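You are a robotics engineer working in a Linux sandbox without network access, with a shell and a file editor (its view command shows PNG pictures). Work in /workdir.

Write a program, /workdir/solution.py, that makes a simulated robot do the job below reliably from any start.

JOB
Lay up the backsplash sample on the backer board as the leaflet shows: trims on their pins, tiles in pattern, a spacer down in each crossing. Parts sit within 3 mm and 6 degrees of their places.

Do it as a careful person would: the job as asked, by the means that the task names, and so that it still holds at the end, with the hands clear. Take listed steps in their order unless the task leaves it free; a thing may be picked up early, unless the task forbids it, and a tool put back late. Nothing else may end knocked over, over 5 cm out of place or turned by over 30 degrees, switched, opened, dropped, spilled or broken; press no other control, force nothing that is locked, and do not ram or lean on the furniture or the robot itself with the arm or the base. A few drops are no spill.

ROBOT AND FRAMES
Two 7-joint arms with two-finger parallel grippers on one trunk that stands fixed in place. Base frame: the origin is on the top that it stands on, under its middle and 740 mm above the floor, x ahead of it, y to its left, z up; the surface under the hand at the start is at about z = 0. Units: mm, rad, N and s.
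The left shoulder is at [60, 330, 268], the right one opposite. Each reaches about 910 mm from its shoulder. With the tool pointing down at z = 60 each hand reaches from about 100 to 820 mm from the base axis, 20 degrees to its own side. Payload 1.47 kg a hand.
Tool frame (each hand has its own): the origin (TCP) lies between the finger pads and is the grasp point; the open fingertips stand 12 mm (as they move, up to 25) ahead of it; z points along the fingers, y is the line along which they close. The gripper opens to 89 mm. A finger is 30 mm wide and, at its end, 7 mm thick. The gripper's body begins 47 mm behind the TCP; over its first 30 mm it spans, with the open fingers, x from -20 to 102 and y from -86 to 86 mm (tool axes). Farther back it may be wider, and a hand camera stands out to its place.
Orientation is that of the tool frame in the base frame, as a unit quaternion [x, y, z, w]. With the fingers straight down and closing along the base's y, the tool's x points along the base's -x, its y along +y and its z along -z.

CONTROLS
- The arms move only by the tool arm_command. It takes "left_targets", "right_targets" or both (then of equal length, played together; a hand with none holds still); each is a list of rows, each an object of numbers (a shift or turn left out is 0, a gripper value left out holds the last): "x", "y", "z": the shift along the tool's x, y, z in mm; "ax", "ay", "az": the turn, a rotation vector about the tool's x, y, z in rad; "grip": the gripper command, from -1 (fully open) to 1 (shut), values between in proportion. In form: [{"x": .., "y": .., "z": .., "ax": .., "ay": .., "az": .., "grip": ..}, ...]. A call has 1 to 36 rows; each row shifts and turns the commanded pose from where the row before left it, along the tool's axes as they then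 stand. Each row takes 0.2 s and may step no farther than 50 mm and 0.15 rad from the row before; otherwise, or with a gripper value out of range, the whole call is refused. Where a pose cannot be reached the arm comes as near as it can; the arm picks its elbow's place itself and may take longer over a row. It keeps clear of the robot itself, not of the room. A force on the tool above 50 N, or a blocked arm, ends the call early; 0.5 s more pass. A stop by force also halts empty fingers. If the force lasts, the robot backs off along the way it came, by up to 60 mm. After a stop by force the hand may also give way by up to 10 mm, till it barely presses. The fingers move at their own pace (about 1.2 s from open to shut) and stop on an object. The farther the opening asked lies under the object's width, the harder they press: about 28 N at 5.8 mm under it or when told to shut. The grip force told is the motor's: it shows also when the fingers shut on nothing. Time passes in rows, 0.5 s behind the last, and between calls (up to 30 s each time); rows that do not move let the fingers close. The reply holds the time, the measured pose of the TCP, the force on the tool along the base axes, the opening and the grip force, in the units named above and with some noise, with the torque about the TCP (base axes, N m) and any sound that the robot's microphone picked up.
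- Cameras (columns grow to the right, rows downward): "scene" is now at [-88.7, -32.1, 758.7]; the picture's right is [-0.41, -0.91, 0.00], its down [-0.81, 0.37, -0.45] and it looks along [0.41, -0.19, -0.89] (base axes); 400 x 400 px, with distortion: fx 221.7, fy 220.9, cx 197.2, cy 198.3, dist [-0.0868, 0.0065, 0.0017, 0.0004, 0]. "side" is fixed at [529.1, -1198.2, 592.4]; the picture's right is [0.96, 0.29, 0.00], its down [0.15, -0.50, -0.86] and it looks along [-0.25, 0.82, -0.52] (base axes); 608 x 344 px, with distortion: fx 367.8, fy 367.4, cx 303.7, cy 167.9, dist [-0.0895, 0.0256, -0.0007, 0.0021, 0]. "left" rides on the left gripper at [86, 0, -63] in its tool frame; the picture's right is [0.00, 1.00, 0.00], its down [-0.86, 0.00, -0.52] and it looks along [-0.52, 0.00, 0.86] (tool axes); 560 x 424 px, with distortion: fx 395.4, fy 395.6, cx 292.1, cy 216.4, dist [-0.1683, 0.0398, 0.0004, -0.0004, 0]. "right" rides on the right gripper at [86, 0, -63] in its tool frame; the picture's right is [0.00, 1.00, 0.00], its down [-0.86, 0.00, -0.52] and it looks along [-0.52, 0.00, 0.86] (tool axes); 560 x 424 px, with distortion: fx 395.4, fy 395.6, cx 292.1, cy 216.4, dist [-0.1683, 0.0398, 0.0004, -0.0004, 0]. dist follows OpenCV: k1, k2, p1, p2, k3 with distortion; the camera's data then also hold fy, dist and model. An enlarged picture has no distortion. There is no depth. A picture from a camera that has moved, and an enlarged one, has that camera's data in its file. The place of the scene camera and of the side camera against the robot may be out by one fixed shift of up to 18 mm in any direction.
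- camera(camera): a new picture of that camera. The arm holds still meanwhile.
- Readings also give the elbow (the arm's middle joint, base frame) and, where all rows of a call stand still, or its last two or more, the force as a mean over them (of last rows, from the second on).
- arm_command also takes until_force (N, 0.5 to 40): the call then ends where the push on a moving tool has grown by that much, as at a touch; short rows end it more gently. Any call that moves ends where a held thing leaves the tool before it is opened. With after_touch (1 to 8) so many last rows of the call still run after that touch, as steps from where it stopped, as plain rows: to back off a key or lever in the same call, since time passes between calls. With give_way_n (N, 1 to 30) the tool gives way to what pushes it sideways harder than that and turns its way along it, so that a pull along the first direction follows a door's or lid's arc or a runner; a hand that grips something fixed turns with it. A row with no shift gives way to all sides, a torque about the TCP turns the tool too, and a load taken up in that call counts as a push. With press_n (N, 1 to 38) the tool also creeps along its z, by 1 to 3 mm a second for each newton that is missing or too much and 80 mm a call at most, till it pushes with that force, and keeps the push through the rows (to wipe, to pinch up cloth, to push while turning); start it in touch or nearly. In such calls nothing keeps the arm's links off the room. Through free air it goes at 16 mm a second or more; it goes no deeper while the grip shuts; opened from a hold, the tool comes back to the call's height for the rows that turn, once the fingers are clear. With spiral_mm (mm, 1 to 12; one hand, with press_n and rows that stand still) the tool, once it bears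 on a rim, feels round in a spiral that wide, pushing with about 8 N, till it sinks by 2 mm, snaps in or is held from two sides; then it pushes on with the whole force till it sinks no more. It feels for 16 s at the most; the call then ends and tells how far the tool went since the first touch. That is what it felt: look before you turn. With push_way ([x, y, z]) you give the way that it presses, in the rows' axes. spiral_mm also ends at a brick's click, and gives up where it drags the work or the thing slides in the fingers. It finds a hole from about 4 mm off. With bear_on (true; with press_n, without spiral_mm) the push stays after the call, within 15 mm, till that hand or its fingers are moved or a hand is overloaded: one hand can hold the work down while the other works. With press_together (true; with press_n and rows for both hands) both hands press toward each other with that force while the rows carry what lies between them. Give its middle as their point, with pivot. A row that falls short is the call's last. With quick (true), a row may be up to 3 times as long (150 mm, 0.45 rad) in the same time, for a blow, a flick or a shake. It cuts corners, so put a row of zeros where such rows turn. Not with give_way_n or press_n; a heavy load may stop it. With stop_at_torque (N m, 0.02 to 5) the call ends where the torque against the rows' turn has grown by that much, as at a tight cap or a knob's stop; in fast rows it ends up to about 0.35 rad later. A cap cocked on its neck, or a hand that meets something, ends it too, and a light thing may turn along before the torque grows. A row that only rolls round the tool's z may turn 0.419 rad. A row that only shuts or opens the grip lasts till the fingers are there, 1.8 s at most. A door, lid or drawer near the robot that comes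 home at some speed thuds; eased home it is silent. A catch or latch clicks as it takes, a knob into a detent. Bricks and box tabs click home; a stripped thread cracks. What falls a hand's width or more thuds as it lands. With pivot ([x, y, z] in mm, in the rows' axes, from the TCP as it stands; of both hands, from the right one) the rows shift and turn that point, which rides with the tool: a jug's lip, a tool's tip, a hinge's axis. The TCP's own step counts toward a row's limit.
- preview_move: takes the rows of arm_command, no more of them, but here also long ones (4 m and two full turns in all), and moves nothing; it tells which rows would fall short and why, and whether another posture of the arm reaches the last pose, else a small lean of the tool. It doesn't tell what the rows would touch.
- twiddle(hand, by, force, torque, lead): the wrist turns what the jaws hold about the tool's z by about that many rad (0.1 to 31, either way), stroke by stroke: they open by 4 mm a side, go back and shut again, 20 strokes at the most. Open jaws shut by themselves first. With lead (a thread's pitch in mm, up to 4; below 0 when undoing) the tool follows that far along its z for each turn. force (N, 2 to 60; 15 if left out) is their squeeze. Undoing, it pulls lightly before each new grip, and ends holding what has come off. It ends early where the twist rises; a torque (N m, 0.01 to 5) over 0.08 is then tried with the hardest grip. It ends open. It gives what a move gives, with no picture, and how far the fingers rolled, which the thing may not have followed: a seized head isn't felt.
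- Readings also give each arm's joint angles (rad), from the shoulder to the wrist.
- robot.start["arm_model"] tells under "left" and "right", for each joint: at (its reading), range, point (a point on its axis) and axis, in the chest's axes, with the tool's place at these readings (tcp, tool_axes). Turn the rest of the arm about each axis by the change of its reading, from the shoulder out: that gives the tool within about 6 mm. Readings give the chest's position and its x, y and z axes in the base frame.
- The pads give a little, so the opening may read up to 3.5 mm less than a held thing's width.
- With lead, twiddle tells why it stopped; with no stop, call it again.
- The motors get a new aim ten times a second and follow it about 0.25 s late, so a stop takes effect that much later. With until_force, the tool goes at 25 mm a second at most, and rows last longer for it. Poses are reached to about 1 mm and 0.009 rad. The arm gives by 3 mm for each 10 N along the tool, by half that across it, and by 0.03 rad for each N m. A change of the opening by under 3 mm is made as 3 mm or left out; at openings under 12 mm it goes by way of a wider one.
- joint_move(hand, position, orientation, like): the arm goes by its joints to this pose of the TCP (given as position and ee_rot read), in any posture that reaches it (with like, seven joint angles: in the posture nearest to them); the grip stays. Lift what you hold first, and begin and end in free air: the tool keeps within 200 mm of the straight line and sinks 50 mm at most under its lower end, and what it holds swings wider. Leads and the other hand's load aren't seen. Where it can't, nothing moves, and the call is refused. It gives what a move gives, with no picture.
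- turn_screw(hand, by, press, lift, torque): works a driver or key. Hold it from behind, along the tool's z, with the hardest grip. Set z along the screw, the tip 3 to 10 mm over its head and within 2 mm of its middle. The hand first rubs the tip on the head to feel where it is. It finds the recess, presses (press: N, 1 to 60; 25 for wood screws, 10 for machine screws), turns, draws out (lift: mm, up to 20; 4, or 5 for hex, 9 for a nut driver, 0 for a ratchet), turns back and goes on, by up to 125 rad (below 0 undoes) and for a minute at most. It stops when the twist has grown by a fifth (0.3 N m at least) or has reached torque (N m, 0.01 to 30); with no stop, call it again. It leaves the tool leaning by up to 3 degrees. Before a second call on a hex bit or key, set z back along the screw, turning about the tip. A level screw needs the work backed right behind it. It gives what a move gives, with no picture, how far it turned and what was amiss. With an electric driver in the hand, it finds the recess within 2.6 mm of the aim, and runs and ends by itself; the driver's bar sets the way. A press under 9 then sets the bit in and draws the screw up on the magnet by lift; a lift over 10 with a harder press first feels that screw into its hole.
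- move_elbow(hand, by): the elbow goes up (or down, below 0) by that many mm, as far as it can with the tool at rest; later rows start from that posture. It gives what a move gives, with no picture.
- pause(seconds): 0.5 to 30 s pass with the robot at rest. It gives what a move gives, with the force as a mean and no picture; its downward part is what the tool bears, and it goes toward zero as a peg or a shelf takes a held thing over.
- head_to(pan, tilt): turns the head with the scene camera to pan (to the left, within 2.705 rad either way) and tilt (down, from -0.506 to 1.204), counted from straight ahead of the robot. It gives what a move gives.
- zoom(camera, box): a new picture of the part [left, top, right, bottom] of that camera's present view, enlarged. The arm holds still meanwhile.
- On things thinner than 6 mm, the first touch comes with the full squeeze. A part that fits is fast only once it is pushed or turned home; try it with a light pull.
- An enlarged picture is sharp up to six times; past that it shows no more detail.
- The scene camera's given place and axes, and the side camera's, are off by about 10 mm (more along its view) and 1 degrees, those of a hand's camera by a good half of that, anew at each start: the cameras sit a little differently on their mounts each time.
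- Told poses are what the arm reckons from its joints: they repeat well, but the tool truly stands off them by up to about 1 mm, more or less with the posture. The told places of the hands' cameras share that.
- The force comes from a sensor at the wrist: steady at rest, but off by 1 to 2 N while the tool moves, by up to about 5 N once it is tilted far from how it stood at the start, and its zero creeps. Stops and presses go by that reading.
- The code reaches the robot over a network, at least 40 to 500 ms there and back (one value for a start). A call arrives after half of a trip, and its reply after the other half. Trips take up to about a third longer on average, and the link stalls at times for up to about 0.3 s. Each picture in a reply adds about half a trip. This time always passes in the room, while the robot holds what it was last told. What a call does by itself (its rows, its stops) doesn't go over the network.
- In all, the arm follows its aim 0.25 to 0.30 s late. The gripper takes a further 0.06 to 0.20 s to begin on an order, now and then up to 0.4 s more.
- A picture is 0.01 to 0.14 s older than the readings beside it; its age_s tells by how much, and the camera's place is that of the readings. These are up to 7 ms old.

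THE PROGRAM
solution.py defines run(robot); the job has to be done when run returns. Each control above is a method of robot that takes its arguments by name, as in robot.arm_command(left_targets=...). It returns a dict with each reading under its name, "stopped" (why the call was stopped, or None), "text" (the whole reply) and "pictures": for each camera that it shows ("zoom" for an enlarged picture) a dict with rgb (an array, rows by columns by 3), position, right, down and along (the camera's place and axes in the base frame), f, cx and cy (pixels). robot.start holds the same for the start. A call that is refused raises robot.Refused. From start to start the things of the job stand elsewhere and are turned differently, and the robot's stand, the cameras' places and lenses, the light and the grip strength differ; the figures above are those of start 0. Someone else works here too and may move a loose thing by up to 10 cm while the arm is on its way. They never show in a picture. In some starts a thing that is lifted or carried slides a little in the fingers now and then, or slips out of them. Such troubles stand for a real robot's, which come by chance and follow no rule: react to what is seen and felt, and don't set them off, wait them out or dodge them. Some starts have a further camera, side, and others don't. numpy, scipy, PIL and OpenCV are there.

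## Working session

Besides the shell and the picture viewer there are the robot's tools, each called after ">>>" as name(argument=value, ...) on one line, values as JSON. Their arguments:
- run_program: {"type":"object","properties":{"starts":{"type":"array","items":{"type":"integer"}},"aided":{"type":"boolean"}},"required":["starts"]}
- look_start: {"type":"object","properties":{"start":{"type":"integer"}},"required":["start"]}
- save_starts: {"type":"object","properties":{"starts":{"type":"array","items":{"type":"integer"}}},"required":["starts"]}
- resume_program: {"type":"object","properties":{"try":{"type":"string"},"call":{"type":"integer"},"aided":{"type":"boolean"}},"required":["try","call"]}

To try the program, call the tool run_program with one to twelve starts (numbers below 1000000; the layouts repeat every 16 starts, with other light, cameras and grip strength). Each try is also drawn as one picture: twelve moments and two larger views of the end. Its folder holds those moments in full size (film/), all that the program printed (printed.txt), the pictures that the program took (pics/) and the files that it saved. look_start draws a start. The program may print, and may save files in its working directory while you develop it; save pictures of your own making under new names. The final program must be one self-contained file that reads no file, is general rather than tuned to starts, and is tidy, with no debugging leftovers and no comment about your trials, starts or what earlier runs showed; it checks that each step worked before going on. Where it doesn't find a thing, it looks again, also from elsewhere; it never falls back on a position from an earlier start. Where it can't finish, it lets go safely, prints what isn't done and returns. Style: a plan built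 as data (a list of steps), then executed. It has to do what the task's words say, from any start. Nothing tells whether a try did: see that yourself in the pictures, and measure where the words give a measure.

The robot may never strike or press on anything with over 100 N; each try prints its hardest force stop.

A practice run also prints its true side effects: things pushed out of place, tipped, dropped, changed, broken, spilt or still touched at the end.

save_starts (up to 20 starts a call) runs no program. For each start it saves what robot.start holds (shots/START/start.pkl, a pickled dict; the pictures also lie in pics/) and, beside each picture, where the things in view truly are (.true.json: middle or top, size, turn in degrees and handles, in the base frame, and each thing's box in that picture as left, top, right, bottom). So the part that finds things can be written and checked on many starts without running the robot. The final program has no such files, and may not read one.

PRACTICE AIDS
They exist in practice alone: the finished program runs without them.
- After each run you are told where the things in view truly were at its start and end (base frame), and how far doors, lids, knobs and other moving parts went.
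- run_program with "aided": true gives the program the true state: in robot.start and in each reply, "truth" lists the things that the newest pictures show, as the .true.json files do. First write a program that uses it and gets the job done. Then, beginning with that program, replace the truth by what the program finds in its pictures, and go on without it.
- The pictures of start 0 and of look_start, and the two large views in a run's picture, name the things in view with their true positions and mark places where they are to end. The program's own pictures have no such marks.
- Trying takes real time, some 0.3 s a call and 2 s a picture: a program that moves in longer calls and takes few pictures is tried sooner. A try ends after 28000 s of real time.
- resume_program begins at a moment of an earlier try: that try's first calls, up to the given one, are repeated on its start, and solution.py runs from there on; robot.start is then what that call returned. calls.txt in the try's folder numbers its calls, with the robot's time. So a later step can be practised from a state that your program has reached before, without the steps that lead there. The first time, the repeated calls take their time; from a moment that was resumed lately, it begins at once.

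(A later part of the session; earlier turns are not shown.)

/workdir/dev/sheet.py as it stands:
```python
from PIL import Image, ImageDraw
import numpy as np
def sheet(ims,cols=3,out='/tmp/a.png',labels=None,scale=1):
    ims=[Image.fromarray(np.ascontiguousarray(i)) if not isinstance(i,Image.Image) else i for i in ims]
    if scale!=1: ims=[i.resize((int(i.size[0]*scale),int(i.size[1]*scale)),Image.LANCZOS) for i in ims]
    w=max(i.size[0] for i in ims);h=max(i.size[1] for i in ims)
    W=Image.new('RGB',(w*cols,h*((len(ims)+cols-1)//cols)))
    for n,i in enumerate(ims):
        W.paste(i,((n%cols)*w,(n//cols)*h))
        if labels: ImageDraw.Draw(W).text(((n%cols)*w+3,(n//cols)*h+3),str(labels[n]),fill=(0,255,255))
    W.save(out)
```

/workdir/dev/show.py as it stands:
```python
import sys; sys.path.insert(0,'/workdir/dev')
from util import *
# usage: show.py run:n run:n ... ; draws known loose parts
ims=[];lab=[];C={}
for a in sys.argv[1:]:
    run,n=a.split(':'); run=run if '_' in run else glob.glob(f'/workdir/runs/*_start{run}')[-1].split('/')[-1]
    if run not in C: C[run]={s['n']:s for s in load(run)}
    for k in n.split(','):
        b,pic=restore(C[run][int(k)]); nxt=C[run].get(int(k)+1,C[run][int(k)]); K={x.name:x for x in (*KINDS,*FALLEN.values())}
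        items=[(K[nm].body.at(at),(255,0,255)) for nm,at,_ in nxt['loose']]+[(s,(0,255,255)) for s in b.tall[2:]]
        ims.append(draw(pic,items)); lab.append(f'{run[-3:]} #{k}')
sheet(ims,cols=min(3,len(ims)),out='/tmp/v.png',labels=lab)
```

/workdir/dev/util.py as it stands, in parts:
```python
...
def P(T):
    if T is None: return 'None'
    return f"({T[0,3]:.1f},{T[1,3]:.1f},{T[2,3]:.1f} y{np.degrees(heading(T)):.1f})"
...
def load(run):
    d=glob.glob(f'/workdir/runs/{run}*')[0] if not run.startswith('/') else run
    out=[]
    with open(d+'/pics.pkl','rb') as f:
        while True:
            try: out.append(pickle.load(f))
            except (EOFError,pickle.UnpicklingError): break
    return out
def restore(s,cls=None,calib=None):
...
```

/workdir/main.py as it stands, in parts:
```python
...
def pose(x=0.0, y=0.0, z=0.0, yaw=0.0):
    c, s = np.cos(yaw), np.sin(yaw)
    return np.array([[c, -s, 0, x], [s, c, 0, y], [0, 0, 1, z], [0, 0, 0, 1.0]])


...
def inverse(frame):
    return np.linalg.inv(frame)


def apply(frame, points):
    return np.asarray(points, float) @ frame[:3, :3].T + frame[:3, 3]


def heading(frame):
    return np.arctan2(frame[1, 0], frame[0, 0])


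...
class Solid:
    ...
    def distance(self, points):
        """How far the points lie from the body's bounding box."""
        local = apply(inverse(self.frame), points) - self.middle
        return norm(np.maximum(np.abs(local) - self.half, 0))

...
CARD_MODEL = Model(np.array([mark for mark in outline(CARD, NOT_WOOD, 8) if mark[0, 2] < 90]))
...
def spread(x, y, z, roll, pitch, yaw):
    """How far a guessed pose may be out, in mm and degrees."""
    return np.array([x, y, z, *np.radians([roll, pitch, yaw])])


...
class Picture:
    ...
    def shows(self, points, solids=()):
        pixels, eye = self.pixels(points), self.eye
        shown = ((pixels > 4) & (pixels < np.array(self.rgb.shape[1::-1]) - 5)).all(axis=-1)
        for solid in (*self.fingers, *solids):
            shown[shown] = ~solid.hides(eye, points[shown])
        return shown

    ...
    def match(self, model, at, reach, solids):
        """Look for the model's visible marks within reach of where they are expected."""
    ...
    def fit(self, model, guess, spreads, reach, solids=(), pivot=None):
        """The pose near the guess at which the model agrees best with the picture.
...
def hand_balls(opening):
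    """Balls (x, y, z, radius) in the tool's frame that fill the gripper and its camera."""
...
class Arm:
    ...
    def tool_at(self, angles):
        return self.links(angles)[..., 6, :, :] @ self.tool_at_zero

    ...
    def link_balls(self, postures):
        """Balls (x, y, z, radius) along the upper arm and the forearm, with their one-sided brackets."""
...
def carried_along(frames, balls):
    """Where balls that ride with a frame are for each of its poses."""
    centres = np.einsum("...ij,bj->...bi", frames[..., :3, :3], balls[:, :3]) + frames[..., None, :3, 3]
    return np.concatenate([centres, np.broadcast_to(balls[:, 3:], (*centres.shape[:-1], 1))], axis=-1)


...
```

```bash
cd /workdir; for r in runs/042_*; do echo "== $r"; grep -a "SETBACK\|RIGHTED\|INJECT\|pick_up fallen\|STOP.*force\|\] drag " $r/log.txt | sed -e 's/ q \[[^]]*\]//' | cut -c1-190 | head -30; done
```

```text
== runs/042_start629
[  99.4 c55] INJECT knock
[ 107.3 c60] SETBACK the right hand did not get where it was sent
[ 112.0 c65] SETBACK the spacer is not where it was
[ 117.7 c70] SETBACK the spacer is not where it was
[ 123.2 c75] SETBACK the spacer is not where it was
[ 138.1 c85] INJECT knock
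[ 155.7 c95] SETBACK the fallen spacer is not where it was
[ 180.2 c108] INJECT knock
[ 199.1 c119] drag fallen spacer [-12.39 -27.32] (484.5,-183.9,51.6 y21.4)
[ 201.8 c121]    . arm_c r 5 (485.3,-183.2,48.1 y21.2) w 0.0 F [0.8, 0.1, 1.6] {'until_force': 3} STOP stopped in row 5 (right hand): the force on the tool changed by as much as was asked; t
[ 205.6 c124] SETBACK the fallen spacer is not where it was
[ 222.6 c136] pick_up fallen spacer (486.2,-201.8,0.0 y159.8) hold (21.6,0.0,29.5 y0.0 tilt-0.0,16.0) w 13.3 [cpu 0.91]
[ 234.2 c139]    . arm_c r 9 (201.2,-116.8,41.4 y-178.5 tilt-0.2,-67.7) w 13.3 F [0.2, -1.0, 0.2] {'until_force': 3} STOP stopped in row 7 (right hand): the force on the tool changed by as m
[ 236.0 c142] RIGHTED? spacer
[ 251.5 c152] INJECT knock
[ 278.7 c169] SETBACK the fingers did not close on the fallen spacer
[ 287.0 c173] SETBACK a fallen spacer lies otherwise than it seemed
[ 295.9 c176] SETBACK the fallen spacer is not where it was
== runs/042_start631
[ 119.6 c62] INJECT knock
[ 141.3 c78] pick_up fallen spacer (491.5,-657.4,0.0 y-108.0) hold (21.6,0.0,28.5 y-0.0 tilt-0.0,16.0) w 13.6 [cpu 0.47]
[ 148.3 c81]    . arm_c r 9 (458.4,-688.3,40.0 y-88.8 tilt0.5,-67.7) w 13.6 F [-0.1, 0.4, 0.8] {'until_force': 3} STOP stopped in row 8 (right hand): the force on the tool changed by as much
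[ 150.7 c84] RIGHTED? spacer
[ 176.4 c105] INJECT knock
[ 183.3 c110] SETBACK the left hand did not get where it was sent
[ 195.7 c127] INJECT knock
[ 218.9 c147] SETBACK the spacer is not where it was
== runs/042_start633
[ 123.5 c67] INJECT knock
[ 148.2 c83] pick_up fallen spacer (407.6,-696.7,0.0 y128.2) hold (21.6,-0.0,28.7 y-0.0 tilt0.0,16.0) w 13.7 [cpu 0.49]
[ 159.4 c86]    . arm_c r 9 (149.3,-625.8,41.0 y89.9 tilt0.2,-67.9) w 13.7 F [0.9, -0.1, -0.1] {'until_force': 3} STOP stopped in row 8 (right hand): the force on the tool changed by as much
[ 161.8 c89] RIGHTED? spacer
[ 175.5 c104] INJECT knock
[ 207.2 c122] pick_up fallen spacer (146.9,-638.9,0.0 y-88.0) hold (21.6,0.0,28.7 y-0.0 tilt0.0,16.0) w 14.0 [cpu 0.46]
[ 219.5 c125]    . arm_c r 9 (148.6,-666.3,40.6 y89.9 tilt-0.1,-67.9) w 14.0 F [1.0, 0.0, -0.4] {'until_force': 3} STOP stopped in row 8 (right hand): the force on the tool changed by as muc
[ 221.9 c128] RIGHTED? spacer
[ 238.5 c143] INJECT knock
[ 271.6 c163] pick_up fallen spacer (464.1,-179.1,0.0 y-133.7) hold (21.6,0.0,29.2 y0.0 tilt-0.0,16.0) w 14.0 [cpu 0.86]
[ 280.7 c166]    . arm_c l 9 (516.4,-8.6,39.1 y-89.8 tilt-0.1,-67.9) w 14.0 F [0.3, -0.3, 0.9] {'until_force': 3} STOP stopped in row 8 (left hand): the force on the tool changed by as much 
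[ 283.3 c169] RIGHTED? spacer
[ 313.5 c190] INJECT knock
[ 328.2 c200] SETBACK a fallen spacer lies otherwise than it seemed
[ 335.8 c205] drag fallen spacer [-15.36   4.5 ] (460.1,-279.1,51.6 y-128.2)
[ 338.9 c207]    . arm_c r 5 (461.0,-278.9,45.8 y-128.2) w 0.0 F [-0.4, -0.1, 1.0] {'until_force': 3} STOP stopped in row 5 (right hand): the force on the tool changed by as much as was aske
[ 350.4 c215] drag fallen spacer [-12.58   9.88] (456.1,-278.6,51.6 y-127.7)
[ 353.2 c217]    . arm_c r 5 (456.0,-279.4,45.7 y-127.8) w 0.0 F [-0.1, 0.2, 0.6] {'until_force': 3} STOP stopped in row 5 (right hand): the force on the tool changed by as much as was asked
[ 356.7 c220] SETBACK the fallen spacer is not where it was
== runs/042_start635
[ 118.3 c65] INJECT knock
[ 132.9 c76] drag fallen spacer [ 19.65 -22.67] (483.1,-113.1,51.6 y110.6)
[ 135.8 c78]    . arm_c r 5 (482.8,-112.8,46.2 y110.5) w 0.0 F [-0.5, -0.1, 1.3] {'until_force': 3} STOP stopped in row 5 (right hand): the force on the tool changed by as much as was asked;
[ 139.6 c81] SETBACK the fallen spacer is not where it was
[ 146.1 c86] drag fallen spacer [  5.81 -44.62] (480.8,-119.7,51.6 y122.2)
[ 148.8 c88]    . arm_c r 5 (481.9,-119.3,47.5 y122.4) w 0.0 F [-0.3, 0.3, 1.5] {'until_force': 3} STOP stopped in row 5 (right hand): the force on the tool changed by as much as was asked; 
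[ 153.1 c91] SETBACK the fallen spacer is not where it was
[ 159.5 c96] drag fallen spacer [-40.37 -57.18] (474.0,-125.6,51.6 y124.6)
[ 162.3 c98]    . arm_c r 5 (474.2,-125.2,46.2 y124.5) w 0.0 F [-0.5, -0.2, 1.9] {'until_force': 3} STOP stopped in row 5 (right hand): the force on the tool changed by as much as was asked;
[ 168.5 c101] SETBACK the fallen spacer is not where it was
[ 186.0 c114] INJECT knock
[ 219.6 c135] pick_up fallen spacer (527.5,-5.1,0.0 y173.2) hold (21.6,0.0,29.6 y0.0 tilt-0.0,16.0) w 13.7 [cpu 0.50]
[ 228.4 c138]    . arm_c l 9 (540.4,-3.3,41.1 y-132.5 tilt-0.1,-67.8) w 13.7 F [-2.5, -0.6, 0.7] {'until_force': 3} STOP stopped in row 8 (left hand): the force on the tool changed by as muc
[ 230.9 c141] RIGHTED? spacer
[ 243.6 c149] drag fallen spacer [-40.23 -57.28] (479.4,-122.7,51.6 y-56.1)
[ 246.6 c151]    . arm_c l 5 (479.7,-123.2,46.2 y-55.9) w 0.0 F [0.0, -0.2, 0.5] {'until_force': 3} STOP stopped in row 5 (left hand): the force on the tool changed by as much as was asked; 
[ 251.9 c154] SETBACK the fallen spacer is not where it was
[ 258.6 c159] drag fallen spacer [ 26.61 -36.29] (483.9,-132.3,51.6 y-52.5)
[ 261.4 c161]    . arm_c l 5 (484.1,-132.0,46.3 y-52.5) w 0.0 F [-0.1, 0.0, 0.3] {'until_force': 3} STOP stopped in row 5 (left hand): the force on the tool changed by as much as was asked; 
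[ 265.8 c164] SETBACK the fallen spacer is not where it was
[ 288.5 c179] INJECT knock
[ 309.6 c195] pick_up fallen spacer (472.1,-501.7,0.0 y-83.1) hold (21.6,0.0,29.0 y0.0 tilt0.0,16.0) w 13.7 [cpu 0.50]
[ 317.4 c198]    . arm_c r 9 (464.6,-527.6,39.9 y-42.3 tilt-0.2,-68.0) w 13.7 F [-0.4, 0.7, 0.6] {'until_force': 3} STOP stopped in row 8 (right hand): the force on the tool changed by as mu
[ 319.7 c201] RIGHTED? spacer
[ 331.6 c208] drag fallen spacer [ 33.1  -30.49] (477.6,-140.5,51.6 y-84.6)
[ 334.5 c210]    . arm_c r 5 (478.0,-139.8,46.3 y-84.6) w 0.0 F [0.1, -0.6, 1.0] {'until_force': 3} STOP stopped in row 5 (right hand): the force on the tool changed by as much as was asked;
[ 338.9 c213] SETBACK the fallen spacer is not where it was
[ 346.2 c218] drag fallen spacer [ 36.81 -25.88] (467.7,-159.6,51.6 y-119.4)
[ 349.1 c220]    . arm_c r 5 (468.2,-159.6,45.4 y-119.3) w 0.0 F [0.5, 0.1, 0.6] {'until_force': 3} STOP stopped in row 5 (right hand): the force on the tool changed by as much as was asked;
[ 353.5 c223] SETBACK the fallen spacer is not where it was
== runs/042_start636
[ 127.3 c68] INJECT knock
[ 169.9 c97] pick_up fallen spacer (531.1,-445.3,0.0 y-106.8) hold (21.6,0.0,29.0 y0.0 tilt-0.0,16.0) w 13.6 [cpu 0.60]
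[ 181.2 c100]    . arm_c r 9 (339.9,-455.4,39.5 y45.0 tilt-0.1,-67.9) w 13.6 F [1.4, 1.0, -0.3] {'until_force': 3} STOP stopped in row 8 (right hand): the force on the tool changed by as muc
[ 183.6 c103] RIGHTED? spacer
[ 198.9 c118] INJECT knock
[ 222.9 c134] pick_up fallen spacer (356.3,-458.7,0.0 y-100.5) hold (21.6,0.0,28.8 y-0.0 tilt0.0,16.0) w 13.6 [cpu 0.51]
[ 230.5 c137]    . arm_c r 9 (347.8,-436.7,39.9 y-90.4 tilt0.4,-67.9) w 13.6 F [1.0, 0.9, 1.2] {'until_force': 3} STOP stopped in row 8 (right hand): the force on the tool changed by as much
[ 233.2 c140] RIGHTED? spacer
[ 250.9 c155] INJECT knock
[ 267.9 c167] drag fallen spacer [-29.68   4.38] (470.5,-446.3,51.6 y-8.6)
[ 270.9 c169]    . arm_c r 5 (471.8,-446.4,47.7 y-8.4) w 0.0 F [0.5, -0.3, 1.4] {'until_force': 3} STOP stopped in row 5 (right hand): the force on the tool changed by as much as was asked; 
[ 274.8 c172] SETBACK the fallen spacer is not where it was
[ 282.4 c177] drag fallen spacer [-28.41  -9.64] (468.9,-437.9,51.6 y-4.0)
[ 285.4 c179]    . arm_c r 5 (470.2,-437.9,45.9 y-4.0) w 0.0 F [0.0, -0.1, 0.5] {'until_force': 3} STOP stopped in row 5 (right hand): the force on the tool changed by as much as was asked; 
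[ 289.6 c182] SETBACK the fallen spacer is not where it was
[ 296.6 c187] drag fallen spacer [-29.5    5.48] (467.3,-443.0,51.6 y-10.4)
[ 299.6 c189]    . arm_c r 5 (467.2,-443.5,46.1 y-10.4) w 0.0 F [0.1, -0.2, 0.2] {'until_force': 3} STOP stopped in row 5 (right hand): the force on the tool changed by as much as was asked;
[ 303.3 c192] SETBACK the fallen spacer is not where it was
[ 319.4 c205] INJECT knock
[ 348.6 c223] pick_up fallen spacer (478.6,-166.3,0.0 y-171.2) hold (21.6,-0.0,29.2 y0.0 tilt0.0,16.0) w 13.6 [cpu 0.45]
[ 363.6 c227]    . arm_c r 9 (499.9,-480.7,39.4 y-45.5 tilt0.4,-67.9) w 13.6 F [1.3, 0.5, 0.8] {'until_force': 3} STOP stopped in row 9 (right hand): the force on the tool changed by as much
[ 365.5 c230] RIGHTED? spacer
[ 375.7 c235] drag fallen spacer [-23.71 -18.38] (457.1,-434.1,51.6 y-120.2)
[ 378.8 c237]    . arm_c r 5 (457.9,-434.5,47.2 y-120.3) w 0.0 F [0.1, -0.1, 1.0] {'until_force': 3} STOP stopped in row 5 (right hand): the force on the tool changed by as much as was asked
[ 382.7 c240] SETBACK the fallen spacer is not where it was
[ 390.4 c245] drag fallen spacer [-23.07 -19.17] (457.8,-432.7,51.6 y-118.1)
[ 393.2 c247]    . arm_c r 5 (458.2,-433.4,46.9 y-118.2) w 0.0 F [0.2, -0.1, 1.1] {'until_force': 3} STOP stopped in row 5 (right hand): the force on the tool changed by as much as was asked
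[ 396.9 c250] SETBACK the fallen spacer is not where it was
== runs/042_start650
[ 109.8 c65] INJECT knock
[ 132.5 c81] pick_up fallen spacer (484.8,124.7,0.0 y-117.3) hold (21.6,0.0,29.3 y0.0 tilt-0.0,16.0) w 13.5 [cpu 0.57]
[ 141.7 c84]    . arm_c l 9 (464.7,-14.0,38.5 y-94.4 tilt-0.4,-67.9) w 13.5 F [-0.3, -0.3, 0.9] {'until_force': 3} STOP stopped in row 9 (left hand): the force on the tool changed by as much
[ 144.2 c87] RIGHTED? spacer
[ 166.7 c103] INJECT knock
[ 180.3 c114] drag fallen spacer [ 17.05 -41.65] (591.3,373.9,53.5 y63.1 tilt-0.0,20.1)
[ 183.5 c116]    . arm_c l 5 (591.9,374.1,47.5 y63.0 tilt-0.1,19.9) w 0.0 F [-0.5, 0.0, 0.9] {'until_force': 3} STOP stopped in row 5 (left hand): the force on the tool changed by as much as
[ 188.2 c119] SETBACK the fallen spacer is not where it was
[ 193.1 c124] drag fallen spacer [-144.18  -41.38] (581.4,361.8,53.5 y78.5 tilt0.0,20.1)
[ 195.8 c126]    . arm_c l 5 (581.5,361.9,50.5 y78.8 tilt0.3,20.3) w 0.0 F [-0.8, -0.4, 0.6] {'until_force': 3} STOP stopped in row 4 (left hand): the force on the tool changed by as much as
[ 204.7 c129] SETBACK the fallen spacer is not where it was
[ 229.4 c142] drag fallen spacer [-43.29 -55.01] (559.0,372.0,51.6 y69.6)
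[ 232.1 c144]    . arm_c l 5 (558.6,372.9,47.8 y69.5) w 0.0 F [-0.4, 0.2, 1.1] {'until_force': 3} STOP stopped in row 4 (left hand): the force on the tool changed by as much as was asked; th
[ 237.8 c147] SETBACK the fallen spacer is not where it was
[ 257.1 c159] INJECT knock
[ 278.0 c172] drag fallen spacer [-38.78 -22.83] (545.6,374.7,51.6 y-109.4)
[ 280.8 c174]    . arm_c l 5 (545.9,375.3,47.6 y-109.4) w 0.0 F [-0.2, 0.1, 0.5] {'until_force': 3} STOP stopped in row 5 (left hand): the force on the tool changed by as much as was asked; 
[ 285.5 c177] SETBACK the fallen spacer is not where it was
[ 292.4 c182] drag fallen spacer [-42.68  14.26] (533.5,381.0,51.6 y-112.5)
[ 295.6 c184]    . arm_c l 5 (534.2,381.0,46.0 y-112.6) w 0.0 F [-0.7, 0.6, 1.0] {'until_force': 3} STOP stopped in row 5 (left hand): the force on the tool changed by as much as was asked; 
[ 300.3 c187] SETBACK the fallen spacer is not where it was
[ 332.4 c201]    . joint r 0 (577.2,-148.4,139.2 y125.1 tilt1.1,-14.8) w 24.8 F [-4.6, -1.6, 4.1] dq 0.12 STOP stopped (right hand): the force on the tool passed its limit at 90 N (the readi
[ 345.8 c210]    . arm_c r 10 (574.9,-151.2,65.6 y-123.2 tilt0.1,12.6) w 25.5 F [-0.1, 0.2, 0.0] {'until_force': 5} STOP stopped in row 3 (right hand): the force on the tool changed by as mu
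[ 345.8 c210] SETBACK a finger met something on its way down
```

```bash
cd /workdir && awk '{t=substr($0,2,6)+0; if(t>=305&&t<=356) print}' runs/042_start650/log.txt | grep -av "fit_board\|picture #\|NONE" | cut -c1-330 | head -40; grep -a "find_leaflet\|calibrate" runs/042_start650/log.txt | cut -c1-160 | tail -6
```

```text
[ 311.9 c191]    . arm_c l 36 (538.0,431.6,99.6 y119.5) w 26.0 F [-0.4, -0.1, 0.1] q [0.3, 0.28, -0.52, 2.13, 0.19, 0.78, 1.74]   
[ 313.5 c192]    . arm_c l 5 (544.1,401.0,99.7 y158.0) w 26.0 F [-0.6, -0.2, 0.0] q [0.44, 0.29, -0.6, 2.13, 0.22, 0.78, 2.46]   
[ 313.5 c193] enter 80 routes -> left cost 0.0 (544.0,401.4,100.0 y157.8) (544.0,401.4,37.1 y157.8) (544.0,401.4,82.1 y157.8) [cpu 0.11]
[ 315.7 c194]    . joint l 0 (544.5,400.1,370.1 y158.0) w 26.0 F [-0.8, 0.2, 0.0] q [1.11, 0.2, -1.4, 1.57, 0.2, 1.53, 2.47] dq 0.02  
[ 317.6 c195]    . joint l 0 (426.1,620.7,344.4 y137.7 tilt5.9,4.9) w 26.0 F [-0.3, 0.4, -0.1] q [0.18, 0.07, -0.94, 1.64, 0.15, 1.56, 1.63] dq 0.00  
[ 320.2 c196]    . joint l 0 (230.1,731.8,365.5 y115.8 tilt-1.3,7.6) w 26.0 F [-0.6, -0.1, 0.2] q [-0.62, -0.09, -0.58, 1.72, 0.07, 1.57, 0.83] dq 0.12  
[ 322.8 c197]    . joint l 0 (24.9,729.2,399.9 y94.9) w 26.0 F [-0.6, 0.2, 0.2] q [-1.61, -0.24, -0.04, 1.8, -0.01, 1.58, 0.01] dq 0.05  
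[ 325.5 c198]    . arm_c r 1 (24.9,-728.7,399.9 y-95.2) w 25.5 F [-0.4, 0.2, -0.1] q [-1.6, -0.24, -0.05, 1.8, -0.01, 1.58, 0.01]   
[ 328.0 c199]    . joint r 0 (398.1,-589.8,386.1 y14.5) w 25.5 F [-0.1, 0.2, 0.1] q [-0.64, -0.16, -0.02, 1.76, -0.0, 1.54, -0.9] dq 0.01  
[ 330.7 c200]    . joint r 0 (486.3,-178.6,369.7 y123.8) w 25.5 F [-0.1, 0.0, -0.1] q [0.28, -0.08, 0.06, 1.73, 0.01, 1.49, -1.82] dq 0.06  
[ 332.4 c201]    . joint r 0 (577.2,-148.4,139.2 y125.1 tilt1.1,-14.8) w 24.8 F [-4.6, -1.6, 4.1] q [-0.2, 0.48, 0.54, 1.73, 0.0, 1.09, -1.89] dq 0.12 STOP stopped (right hand): the force on the tool passed its limit at 90 N (the readings are from after the stop); the commanded pose is now the measured one 
[ 332.4 c201] travel FAILED right (580.5,-143.8,100.0 y123.7 tilt0.0,-20.6) [-0.3   0.6   0.63  1.74  0.    1.02 -1.9 ] [cpu 0.38]
[ 334.6 c202]    . joint r 0 (483.2,-181.9,299.6 y125.3) w 25.5 F [0.4, 0.3, 0.0] q [0.32, -0.1, 0.02, 1.95, 0.0, 1.3, -1.85] dq 0.02  
[ 339.7 c203]    . joint r 0 (574.3,-146.2,100.3 y-101.0 tilt0.1,20.7) w 26.0 F [-1.5, 0.3, 2.2] q [-0.51, 0.47, 0.81, 2.08, 0.0, 0.58, 1.98] dq 0.01  
[ 339.7 c204] enter 80 routes -> right cost 14.4 (573.7,-145.1,100.0 y-101.3 tilt-0.0,20.6) (573.7,-145.1,39.5 y-101.3 tilt-0.0,20.6) (573.7,-145.1,84.5 y-101.3 tilt-0.0,20.6) [cpu 1.31]
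[ 339.7 c205] note wanted (577.5,-146.2,0.0 y56.6) #46 green:4 white:5 blue :3 trim:2 space:6 [cpu 0.20]
[ 342.3 c206]    . arm_c r 3 (574.6,-150.5,100.0 y-123.3 tilt0.1,12.6) w 25.5 F [-0.3, 0.0, -0.3] q [-0.26, 0.37, 0.58, 2.09, -0.1, 0.57, 2.5]   
[ 342.3 c207] enter 80 routes -> right cost 8.8 (574.5,-150.8,100.0 y-123.4 tilt-0.0,12.6) (574.5,-150.8,38.9 y-123.4 tilt-0.0,12.6) (574.5,-150.8,83.9 y-123.4 tilt-0.0,12.6) [cpu 0.04]
[ 344.1 c208]    . arm_c r 1 (575.2,-151.4,67.3 y-123.3 tilt0.0,12.6) w 25.5 F [0.1, -0.1, -0.2] q [-0.22, 0.44, 0.53, 2.1, -0.15, 0.49, 2.52]   
[ 344.1 c209] note wanted (577.5,-146.6,0.0 y57.0) #47 green:4 white:5 blue :3 trim:2 space:6 [cpu 0.17]
[ 345.8 c210]    . arm_c r 10 (574.9,-151.2,65.6 y-123.2 tilt0.1,12.6) w 25.5 F [-0.1, 0.2, 0.0] q [-0.22, 0.44, 0.53, 2.1, -0.15, 0.49, 2.52] {'until_force': 5} STOP stopped in row 3 (right hand): the force on the tool changed by as much as was asked; the commanded pose now lies on the row's line, as far along as the tool got 
[ 345.8 c210] feel_down by 28.0 short 26.7 [cpu 0.01]
[ 345.8 c210] SETBACK a finger met something on its way down
[ 346.6 c211]    . arm_c r 1 (574.4,-151.0,101.3 y-123.2 tilt0.1,12.6) w 25.5 F [-0.1, 0.1, 0.0] q [-0.24, 0.36, 0.56, 2.09, -0.09, 0.57, 2.49]   
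[ 348.8 c212]    . joint r 0 (561.0,-155.8,371.1 y-123.1) w 25.5 F [-0.4, 0.0, 0.1] q [-0.02, 0.21, 0.42, 1.39, -0.09, 1.55, 2.54] dq 0.01  
[ 351.9 c213]    . joint r 0 (432.7,-611.5,389.0 y-108.9 tilt-1.3,-2.4) w 25.5 F [0.0, 0.7, 0.2] q [-0.57, -0.01, -0.05, 1.58, -0.05, 1.57, 1.28] dq 0.27  
[ 354.3 c214]    . joint r 0 (25.8,-727.5,399.5 y-95.3) w 25.5 F [-0.1, 0.1, 0.0] q [-1.6, -0.24, -0.05, 1.8, -0.01, 1.59, 0.02] dq 0.06  
[  62.4 c35] calibrate right [  0.54   3.85 -10.94   0.12   0.1   -0.  ] board (318.6,121.8,0.0 y-95.6) res [0.27] [cpu 0.01]
[  67.2 c37] calibrate right [ 3.56  6.78 -9.79  0.48  0.2  -0.07] board (317.4,117.9,0.0 y-95.5) res [1.16, 0.99] [cpu 0.01]
[  69.0 c39] calibrate right [ 1.82  6.81 -9.3   0.54  0.42 -0.32] board (317.2,118.0,0.0 y-95.1) res [1.61, 0.67, 1.08] [cpu 0.02]
[  71.0 c41] calibrate right [ 1.83  6.58 -9.12  0.54  0.4  -0.41] board (317.1,118.1,0.0 y-95.0) res [1.75, 0.57, 0.89, 0.71] [cpu 0.03]
[  74.8 c43] calibrate right [ 1.84  6.43 -9.01  0.47  0.41 -0.42] board (317.2,118.1,0.0 y-95.0) res [1.35, 0.78, 1.07, 0.89, 1.05] [cpu 0.06]
[  76.9 c45] calibrate right [ 1.75  6.29 -9.    0.44  0.44 -0.45] board (317.3,118.2,0.0 y-95.0) res [1.2, 0.91, 1.15, 1.03, 0.96, 0.67] [cpu 0.09]
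```

View /workdir/runs/042_start650/film.png

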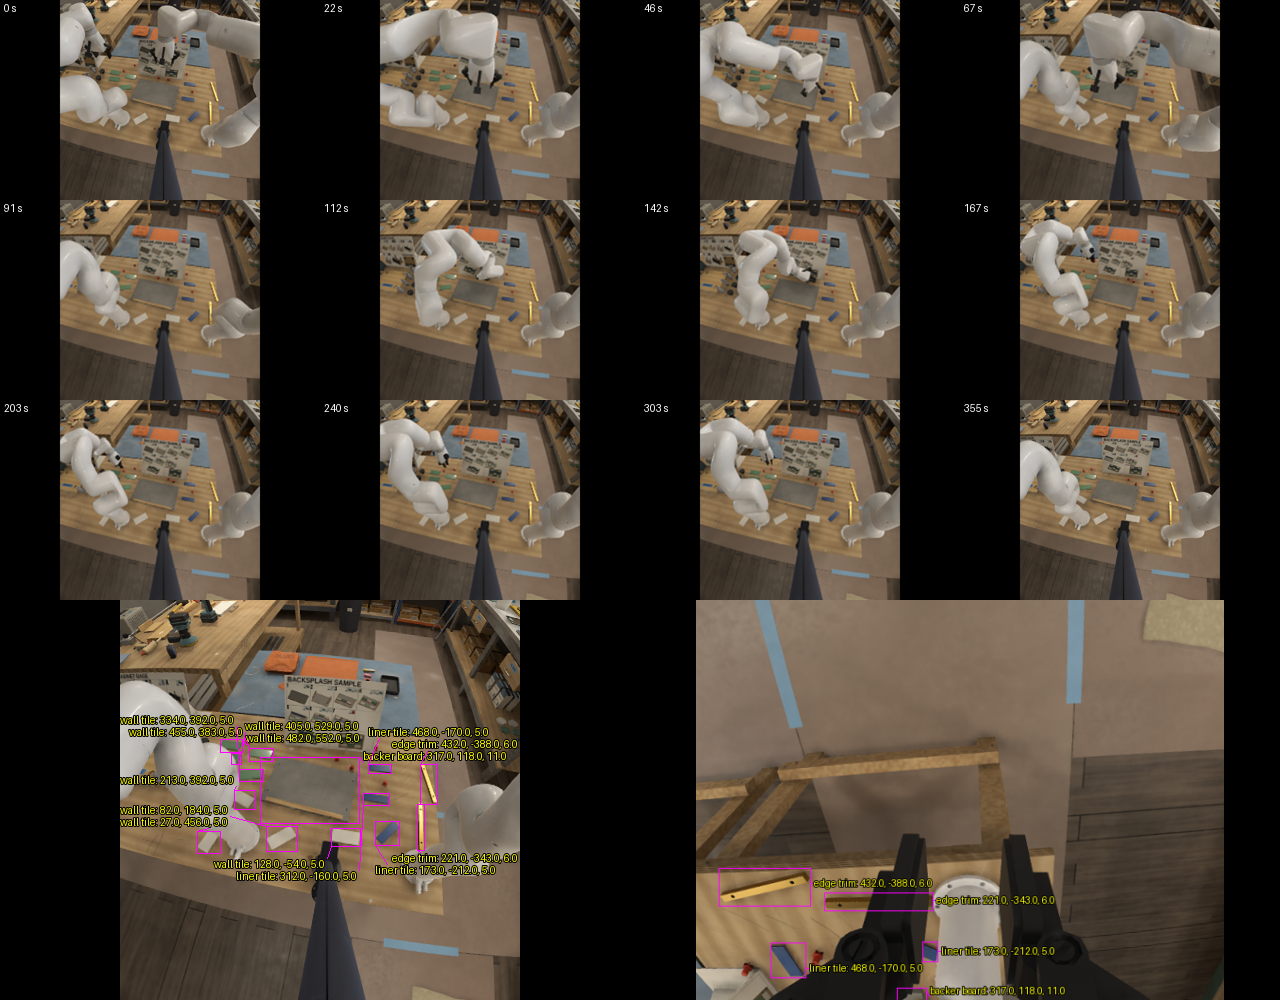

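```bash
cd /workdir && export OMP_NUM_THREADS=1 && cat > /tmp/hit.py <<'EOF'
import sys; sys.path.insert(0,'/workdir/dev')
from util import *
for r in sorted(glob.glob('/workdir/runs/*_start*')):
    n=int(r.split('start')[-1].split('_')[0])
    if n%16==10 and glob.glob(r+'/pics.pkl') and r.split('/')[-1]>'035':
        S=load(r); print(r[-12:],P(S[-1]['leaflet']),P(S[-1]['board']))
S=load('042_start650'); b,pic=restore(S[-1]); arm=b.arms[1]
for q,o in (([-0.2,0.48,0.54,1.73,0.0,1.09,-1.89],25.5),([-0.3,0.6,0.63,1.74,0,1.02,-1.9],25.5),([-0.22,0.44,0.53,2.1,-0.15,0.49,2.52],25.5)):
    q=np.array([q]); hand=carried_along(arm.tool_at(q),hand_balls(o))[0]; links=arm.link_balls(q)[0]
    print(P(arm.tool_at(q)[0]))
    for name,solid in zip(('card','foot'),b.tall[2:4]):
        for nm,B,loc in (('hand',hand,hand_balls(o)),('links',links,np.arange(len(links)))):
            d=solid.distance(B[:,:3])-B[:,3]; k=np.argsort(d)[:2]
            print('  ',name,nm,[(round(d[i],1),loc[i],apply(inverse(b.leaflet),B[i,:3]).round()) for i in k])
EOF
python3 /tmp/hit.py; python3 dev/show.py 042_start650:46,47
```

```text
036_start314 (508.7,111.3,0.1 y-90.2) (314.1,118.4,0.0 y-95.1)
038_start330 (507.7,111.3,0.0 y-89.5) (315.2,118.0,0.0 y-94.7)
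040_start602 (512.1,113.9,0.1 y-89.7) (317.0,120.1,0.0 y-94.6)
040_start618 (509.7,110.2,0.2 y-89.9) (316.5,116.6,0.0 y-94.9)
041_start634 (507.6,109.8,-0.0 y-90.6) (314.9,120.3,0.0 y-95.7)
041_start650 (511.6,112.3,0.0 y-90.0) (318.5,118.5,0.0 y-95.0)
041_start666 (510.4,113.0,0.1 y-89.5) (316.3,119.3,0.0 y-94.5)
042_start650 (511.6,112.4,0.0 y-89.9) (317.9,118.5,0.0 y-94.9)
(576.4,-144.4,142.1 y125.4)
   card hand [(np.float64(10.9), array([  0.,  40., -62.,  24.]), array([246., 107., 201.])), (np.float64(15.7), array([  0.  ,  25.75, -22.57,  19.  ]), array([246.,  89., 164.]))]
   card links [(np.float64(157.6), np.int64(12), array([329.,  32., 388.])), (np.float64(186.8), np.int64(20), array([377.,  47., 376.]))]
   foot hand [(np.float64(16.1), array([  0.  ,  25.75, -22.57,  19.  ]), array([246.,  89., 164.])), (np.float64(25.1), array([  0.,  40., -62.,  24.]), array([246., 107., 201.]))]
   foot links [(np.float64(208.3), np.int64(12), array([329.,  32., 388.])), (np.float64(232.5), np.int64(20), array([377.,  47., 376.]))]
(578.6,-141.5,101.5 y123.9)
   card hand [(np.float64(16.5), array([  0.,  40., -62.,  24.]), array([250., 112., 159.])), (np.float64(18.8), array([  0.  ,  25.75, -22.57,  19.  ]), array([246.,  93., 123.]))]
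   card links [(np.float64(138.2), np.int64(12), array([347.,  43., 341.])), (np.float64(175.5), np.int64(20), array([394.,  55., 324.]))]
   foot hand [(np.float64(12.8), array([  0.,  40., -62.,  24.]), array([250., 112., 159.])), (np.float64(15.0), array([  0.  ,  25.75, -22.57,  19.  ]), array([246.,  93., 123.]))]
   foot links [(np.float64(176.5), np.int64(12), array([347.,  43., 341.])), (np.float64(205.4), np.int64(20), array([394.,  55., 324.]))]
(576.2,-150.5,68.1 y-122.8)
   card hand [(np.float64(17.8), array([-40.,   0., -96.,  24.]), array([248.,  73., 171.])), (np.float64(23.4), array([  0.  ,  25.75, -22.57,  19.  ]), array([253.,  40.,  90.]))]
   card links [(np.float64(164.8), np.int64(12), array([334., -36., 295.])), (np.float64(192.9), np.int64(20), array([382., -17., 288.]))]
   foot hand [(np.float64(20.1), array([-40.,   0., -96.,  24.]), array([248.,  73., 171.])), (np.float64(29.0), array([ -40.,    0., -114.,   24.]), array([251.,  71., 188.]))]
   foot links [(np.float64(172.1), np.int64(12), array([334., -36., 295.])), (np.float64(199.9), np.int64(20), array([382., -17., 288.]))]
```

View /tmp/v.png

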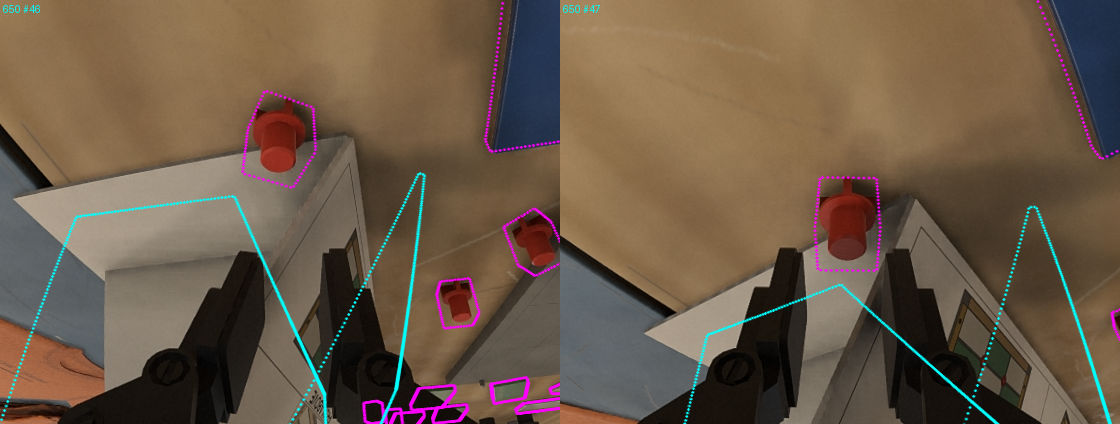

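```bash
cd /workdir && export OMP_NUM_THREADS=1 && cat > /tmp/hit2.py <<'EOF'
import sys; sys.path.insert(0,'/workdir/dev')
from util import *
S=load('042_start650')
for s in S:
    if s['leaflet'] is None or s['n']<8: continue
    b,pic=restore(s,calib=[x for x in S if x['side']==s['side']][-1])
    f=max((pic.fit(CARD_MODEL,b.leaflet@pose(x),spread(10,5,0.3,0.1,0.1,2),14) for x in (0,-20,20)),key=lambda f:f.merit)
    if f.hits>10: print(s['n'],round(s['t']),s['side'],P(inverse(b.leaflet)@f.at),f.hits,f.match.in_view,f.pinning)
EOF
python3 /tmp/hit2.py; grep -a -A4 "INJECT" runs/042_start650/log.txt | sed -e 's/ q \[[^]]*\]//' | cut -c1-150
```

```text
8 42 left (-20.0,-1.5,-0.0 y-0.0) 15 15 0
9 46 left (-20.0,-0.4,-0.0 y-0.3) 16 18 0
10 48 left (-20.0,2.6,0.0 y-0.0) 26 30 0
11 62 right (2.9,-3.1,0.1 y-0.1) 69 70 17
12 67 right (3.3,1.2,0.0 y-0.1) 56 58 12
13 69 right (-0.0,3.9,0.0 y0.2) 38 39 0
14 71 right (0.0,2.6,0.0 y-0.1) 20 22 0
18 88 right (25.5,-4.1,0.0 y-0.0) 33 49 1
19 96 left (3.0,-1.6,0.0 y-0.1) 37 51 1
20 101 left (-29.0,-2.4,-0.0 y1.9) 16 41 2
22 118 left (7.4,-3.9,-0.0 y-0.0) 58 59 0
23 124 left (-20.0,-0.2,-0.0 y0.0) 28 28 0
24 127 left (0.0,-0.6,-0.0 y-0.0) 24 25 0
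25 144 left (6.1,-0.9,0.0 y-0.1) 23 23 13
26 147 left (20.0,-1.5,-0.0 y-0.0) 16 18 0
29 174 left (19.8,3.6,-0.0 y-1.4) 22 41 0
31 188 left (18.9,3.0,-0.0 y-1.2) 52 73 0
38 247 left (21.0,8.4,0.0 y-1.2) 23 28 0
39 250 left (20.7,7.6,0.0 y-1.2) 19 20 0
40 265 left (0.7,8.8,0.0 y-1.2) 35 44 0
[ 109.8 c65] INJECT knock
[ 111.6 c66]    . arm_c l 6 (481.5,120.2,42.1 y59.4 tilt0.1,-43.0) w 14.0 F [-0.6, 0.4, 0.1]   
[ 113.1 c67]    . arm_c l 1 (481.1,120.1,41.8 y59.2 tilt0.1,-43.0) w 40.0 F [-0.7, 0.4, -0.1]   
[ 115.0 c68]    . arm_c l 6 (480.6,120.0,82.3 y59.0) w 40.0 F [-0.6, 0.1, -0.1]   
[ 116.2 c69]    . arm_c l 1 (480.6,120.0,100.7 y59.0) w 40.0 F [-0.6, -0.1, -0.2]   
--
[ 166.7 c103] INJECT knock
[ 168.8 c104]    . arm_c l 6 (602.3,390.6,42.7 y70.2 tilt-0.3,-30.0) w 13.5 F [-1.1, 1.9, 1.6]   
[ 170.0 c105]    . arm_c l 1 (602.3,390.7,42.8 y70.0 tilt-0.1,-30.1) w 40.0 F [-0.7, 1.8, 0.8]   
[ 171.9 c106]    . arm_c l 6 (602.7,389.7,84.3 y70.2 tilt0.2,12.8) w 40.0 F [-0.7, 0.0, -0.1]   
[ 172.8 c107]    . arm_c l 1 (602.1,390.3,100.7 y70.2 tilt-0.0,12.8) w 40.0 F [-0.6, 0.1, -0.5]   
--
[ 257.1 c159] INJECT knock
[ 259.2 c160]    . arm_c l 6 (465.6,-20.5,42.7 y-135.8 tilt-0.0,-43.0) w 14.0 F [-0.1, -0.1, -0.1]   
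[ 260.6 c161]    . arm_c l 1 (465.7,-20.4,42.6 y-135.6 tilt-0.2,-43.0) w 40.0 F [-0.1, 0.0, -0.2]   
[ 262.6 c162]    . arm_c l 6 (465.5,-20.5,83.0 y-136.1) w 40.0 F [-0.7, -0.1, 0.1]   
[ 263.7 c163]    . arm_c l 1 (465.4,-21.0,100.8 y-136.1) w 40.0 F [-0.6, -0.3, -0.1]   
```

```bash
cd /workdir && export OMP_NUM_THREADS=1 && cat > dev/leaflet_eval.py <<'EOF'
"""Has the leaflet moved during a run?  Early against late fits."""
import sys,os; sys.path.insert(0,'/workdir/dev')
from util import *
from multiprocessing import Pool
cv2.setNumThreads(1)
def one(d):
    S=load(d); R=[]
    for s in S:
        if s['leaflet'] is None or s['n']<8 or s['tool'][2,3]<95: continue
        b,pic=restore(s,calib=dict([x for x in S if x['side']==s['side']][-1]))
        if pic.shows(apply(b.leaflet,CARD_MODEL.sketch[:,0])).sum()<20: continue
        f=pic.fit(CARD_MODEL,b.leaflet,spread(10,5,0.3,0.1,0.1,2),14)
        rel=inverse(b.leaflet)@f.at
        if f.hits>20 and f.support>0.7: R.append((s['t'],rel[0,3] if f.pinning>5 else np.nan,rel[1,3],np.degrees(heading(rel))))
    R=np.array(R); 
    if len(R)<4: return d[-12:]+' few'
    e,l=R[R[:,0]<130],R[R[:,0]>0.75*R[-1,0]]
    return f"{d[-12:]} last t {R[-1,0]:.0f}/{S[-1]['t']:.0f} n {len(e)},{len(l)} change {np.nanmedian(l[:,1:],axis=0)-np.nanmedian(e[:,1:],axis=0)}"
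import warnings; warnings.simplefilter('ignore')
runs=[d for p in sys.argv[1:] for d in sorted(glob.glob(f'/workdir/runs/{p}_*')) if os.path.exists(d+'/pics.pkl')]
with Pool(2) as p: print('\n'.join(p.map(one,runs,1)))
EOF
timeout 560 python3 dev/leaflet_eval.py 038 040 041 042
```

```text
038_start327 last t 1154/1158 n 5,4 change [  nan -3.1  -0.06]
038_start328 last t 1182/1187 n 3,4 change [-1.11 -0.73  0.22]
038_start329 last t 848/856 n 3,5 change [-6.49  1.44  0.03]
038_start330 last t 3738/3738 n 5,8 change [-0.69  2.2  -0.16]
038_start332 last t 1233/1236 n 3,4 change [  nan  2.26 -0.04]
038_start333 last t 852/858 n 4,6 change [  nan -0.79 -0.17]
038_start334 last t 951/951 n 4,6 change [-0.23  0.34 -0.11]
038_start335 last t 106/968 n 4,2 change [ nan 1.36 0.  ]
038_start337 last t 1149/1149 n 4,6 change [-0.3   0.84 -0.06]
038_start339 last t 1137/1137 n 4,7 change [-4.31  1.24 -0.02]
038_start341 last t 1041/1046 n 3,7 change [ 1.61 -0.27 -0.19]
038_start357 last t 1226/1226 n 2,7 change [-1.   -0.27 -0.15]
040_start602 last t 1265/1265 n 4,16 change [  nan  6.53 -1.42]
040_start608 last t 1169/1169 n 3,9 change [-0.84 -1.64 -0.14]
040_start612 last t 768/920 n 4,2 change [-1.54 -1.59 -0.03]
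040_start613 last t 920/947 n 4,3 change [ 0.32  0.04 -0.07]
040_start614 last t 905/905 n 2,4 change [ nan 2.15 0.1 ]
040_start615 last t 1132/1140 n 6,2 change [  nan  5.55 -1.42]
040_start618 last t 1248/1317 n 5,6 change [  nan  0.93 -0.61]
040_start624 last t 1663/1818 n 4,13 change [-3.58 -2.78  0.15]
040_start626 last t 970/970 n 4,9 change [-2.    1.94 -0.05]
040_start640 last t 894/894 n 2,5 change [  nan  0.16 -0.24]
041_start627 last t 1030/1086 n 3,4 change [  nan  0.18 -0.06]
041_start628 last t 984/1228 n 4,2 change [-0.23 -1.27 -0.  ]
041_start629 last t 1009/1052 n 3,5 change [-0.16 -0.64 -0.01]
041_start630 last t 924/1098 n 3,3 change [ 0.89 -2.59  0.09]
041_start631 last t 950/1002 n 3,5 change [ 3.98 -2.49 -0.06]
041_start633 last t 958/1086 n 3,5 change [ 0.12 -3.3  -0.37]
041_start634 last t 1105/1215 n 4,6 change [-1.4   0.71 -0.41]
041_start650 last t 1464/1612 n 7,8 change [-0.73 -2.66  0.53]
041_start656 last t 996/1166 n 3,2 change [-0.35 -1.59 -0.01]
041_start666 last t 1109/1154 n 6,7 change [ nan  2.1 -0.1]
042_start629 last t 130/296 n 9,5 change [-0.13 -1.09  0.02]
042_start631 few
042_start633 last t 357/357 n 3,7 change [  nan -3.6  -0.01]
042_start635 last t 401/401 n 4,7 change [-0.85 -1.14  0.41]
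042_start636 last t 340/397 n 2,3 change [ nan 9.81 4.93]
042_start650 last t 265/344 n 5,1 change [  nan  8.99 -1.16]
```

```bash
cd /workdir && export OMP_NUM_THREADS=1 && cat > dev/leaflet_when.py <<'EOF'
import sys,os; sys.path.insert(0,'/workdir/dev')
from util import *
for run in sys.argv[1:]:
    S=load(run); out=[]
    for s in S:
        if s['leaflet'] is None or s['n']<8: continue
        b,pic=restore(s,calib=dict([x for x in S if x['side']==s['side']][-1]))
        if pic.shows(apply(b.leaflet,CARD_MODEL.sketch[:,0])).sum()<20: continue
        f=pic.fit(CARD_MODEL,b.leaflet,spread(10,5,0.3,0.1,0.1,2),14)
        rel=inverse(b.leaflet)@f.at
        if f.hits>20 and f.support>0.7: out.append(f"#{s['n']} t{s['t']:.0f} {rel[0,3] if f.pinning>5 else np.nan:.0f},{rel[1,3]:.0f},{np.degrees(heading(rel)):.1f}")
    print(run,P(S[-1]['leaflet']),' | '.join(out))
EOF
python3 dev/leaflet_when.py 040_start602 040_start615 040_start618 041_start650
```

```text
040_start602 (512.1,113.9,0.1 y-89.7) #9 t52 3,-5,-0.2 | #10 t56 3,-1,-0.2 | #16 t78 2,-2,-0.2 | #17 t88 11,-3,-0.3 | #129 t853 nan,4,-1.9 | #130 t865 nan,3,-1.9 | #131 t867 nan,3,-1.9 | #161 t1043 nan,4,-1.7 | #162 t1054 nan,3,-1.9 | #163 t1057 nan,3,-1.8 | #166 t1083 nan,4,-1.6 | #167 t1094 nan,3,-2.0 | #168 t1097 nan,3,-1.9 | #171 t1123 nan,5,-1.5 | #172 t1134 nan,4,-1.7 | #173 t1137 nan,4,-1.7 | #176 t1164 nan,6,-1.6 | #177 t1175 nan,4,-1.7 | #178 t1178 nan,4,-1.6 | #179 t1192 nan,-12,0.6 | #180 t1203 nan,-5,-1.0 | #188 t1260 nan,4,-1.1 | #190 t1265 nan,5,-1.2
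040_start615 (509.9,-387.2,0.1 y-89.7) #8 t54 nan,3,-0.0 | #9 t65 1,-0,-0.3 | #10 t73 nan,-2,-0.2 | #14 t90 nan,2,-0.5 | #15 t104 nan,-1,-0.2 | #16 t113 nan,0,-0.1 | #160 t1129 nan,6,-1.7 | #161 t1132 nan,5,-1.6
040_start618 (509.7,110.2,0.2 y-89.9) #8 t41 -0,-2,-1.2 | #10 t56 -1,-1,0.3 | #11 t61 -1,2,0.2 | #12 t63 nan,5,0.2 | #17 t88 -1,3,0.2 | #67 t463 nan,5,-0.5 | #68 t465 nan,3,-0.2 | #114 t770 nan,-1,-0.6 | #127 t891 nan,-1,-0.2 | #128 t898 nan,3,0.0 | #145 t989 nan,-1,-0.4 | #146 t996 nan,3,-0.2 | #147 t1008 nan,2,-0.4 | #173 t1197 nan,3,-0.2 | #179 t1234 nan,3,-0.6 | #180 t1237 nan,3,-0.4 | #181 t1248 nan,2,-0.4
041_start650 (511.6,112.3,0.0 y-90.0) #9 t41 nan,-0,-0.1 | #12 t49 nan,2,-0.0 | #13 t63 3,-3,0.0 | #14 t68 3,1,0.0 | #15 t70 nan,4,0.4 | #16 t72 nan,3,0.0 | #22 t103 nan,-4,0.0 | #94 t587 -0,-1,-0.0 | #95 t594 nan,3,0.3 | #96 t605 nan,1,0.0 | #122 t747 -0,-1,-0.1 | #129 t818 nan,-0,0.1 | #137 t869 nan,-0,0.0 | #138 t871 nan,-0,0.2 | #140 t874 nan,1,-0.2 | #141 t882 nan,0,-0.2 | #142 t891 nan,2,0.2 | #143 t894 2,2,0.0 | #169 t1048 nan,2,-0.1 | #170 t1050 2,1,0.1 | #190 t1155 nan,2,0.3 | #191 t1158 2,1,0.1 | #202 t1257 nan,-2,0.5 | #209 t1299 nan,-2,0.7 | #216 t1343 nan,-2,0.8 | #223 t1387 nan,-2,0.5 | #230 t1430 nan,-2,0.6 | #237 t1464 nan,-2,0.6 | #266 t1610 nan,-5,0.8
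```

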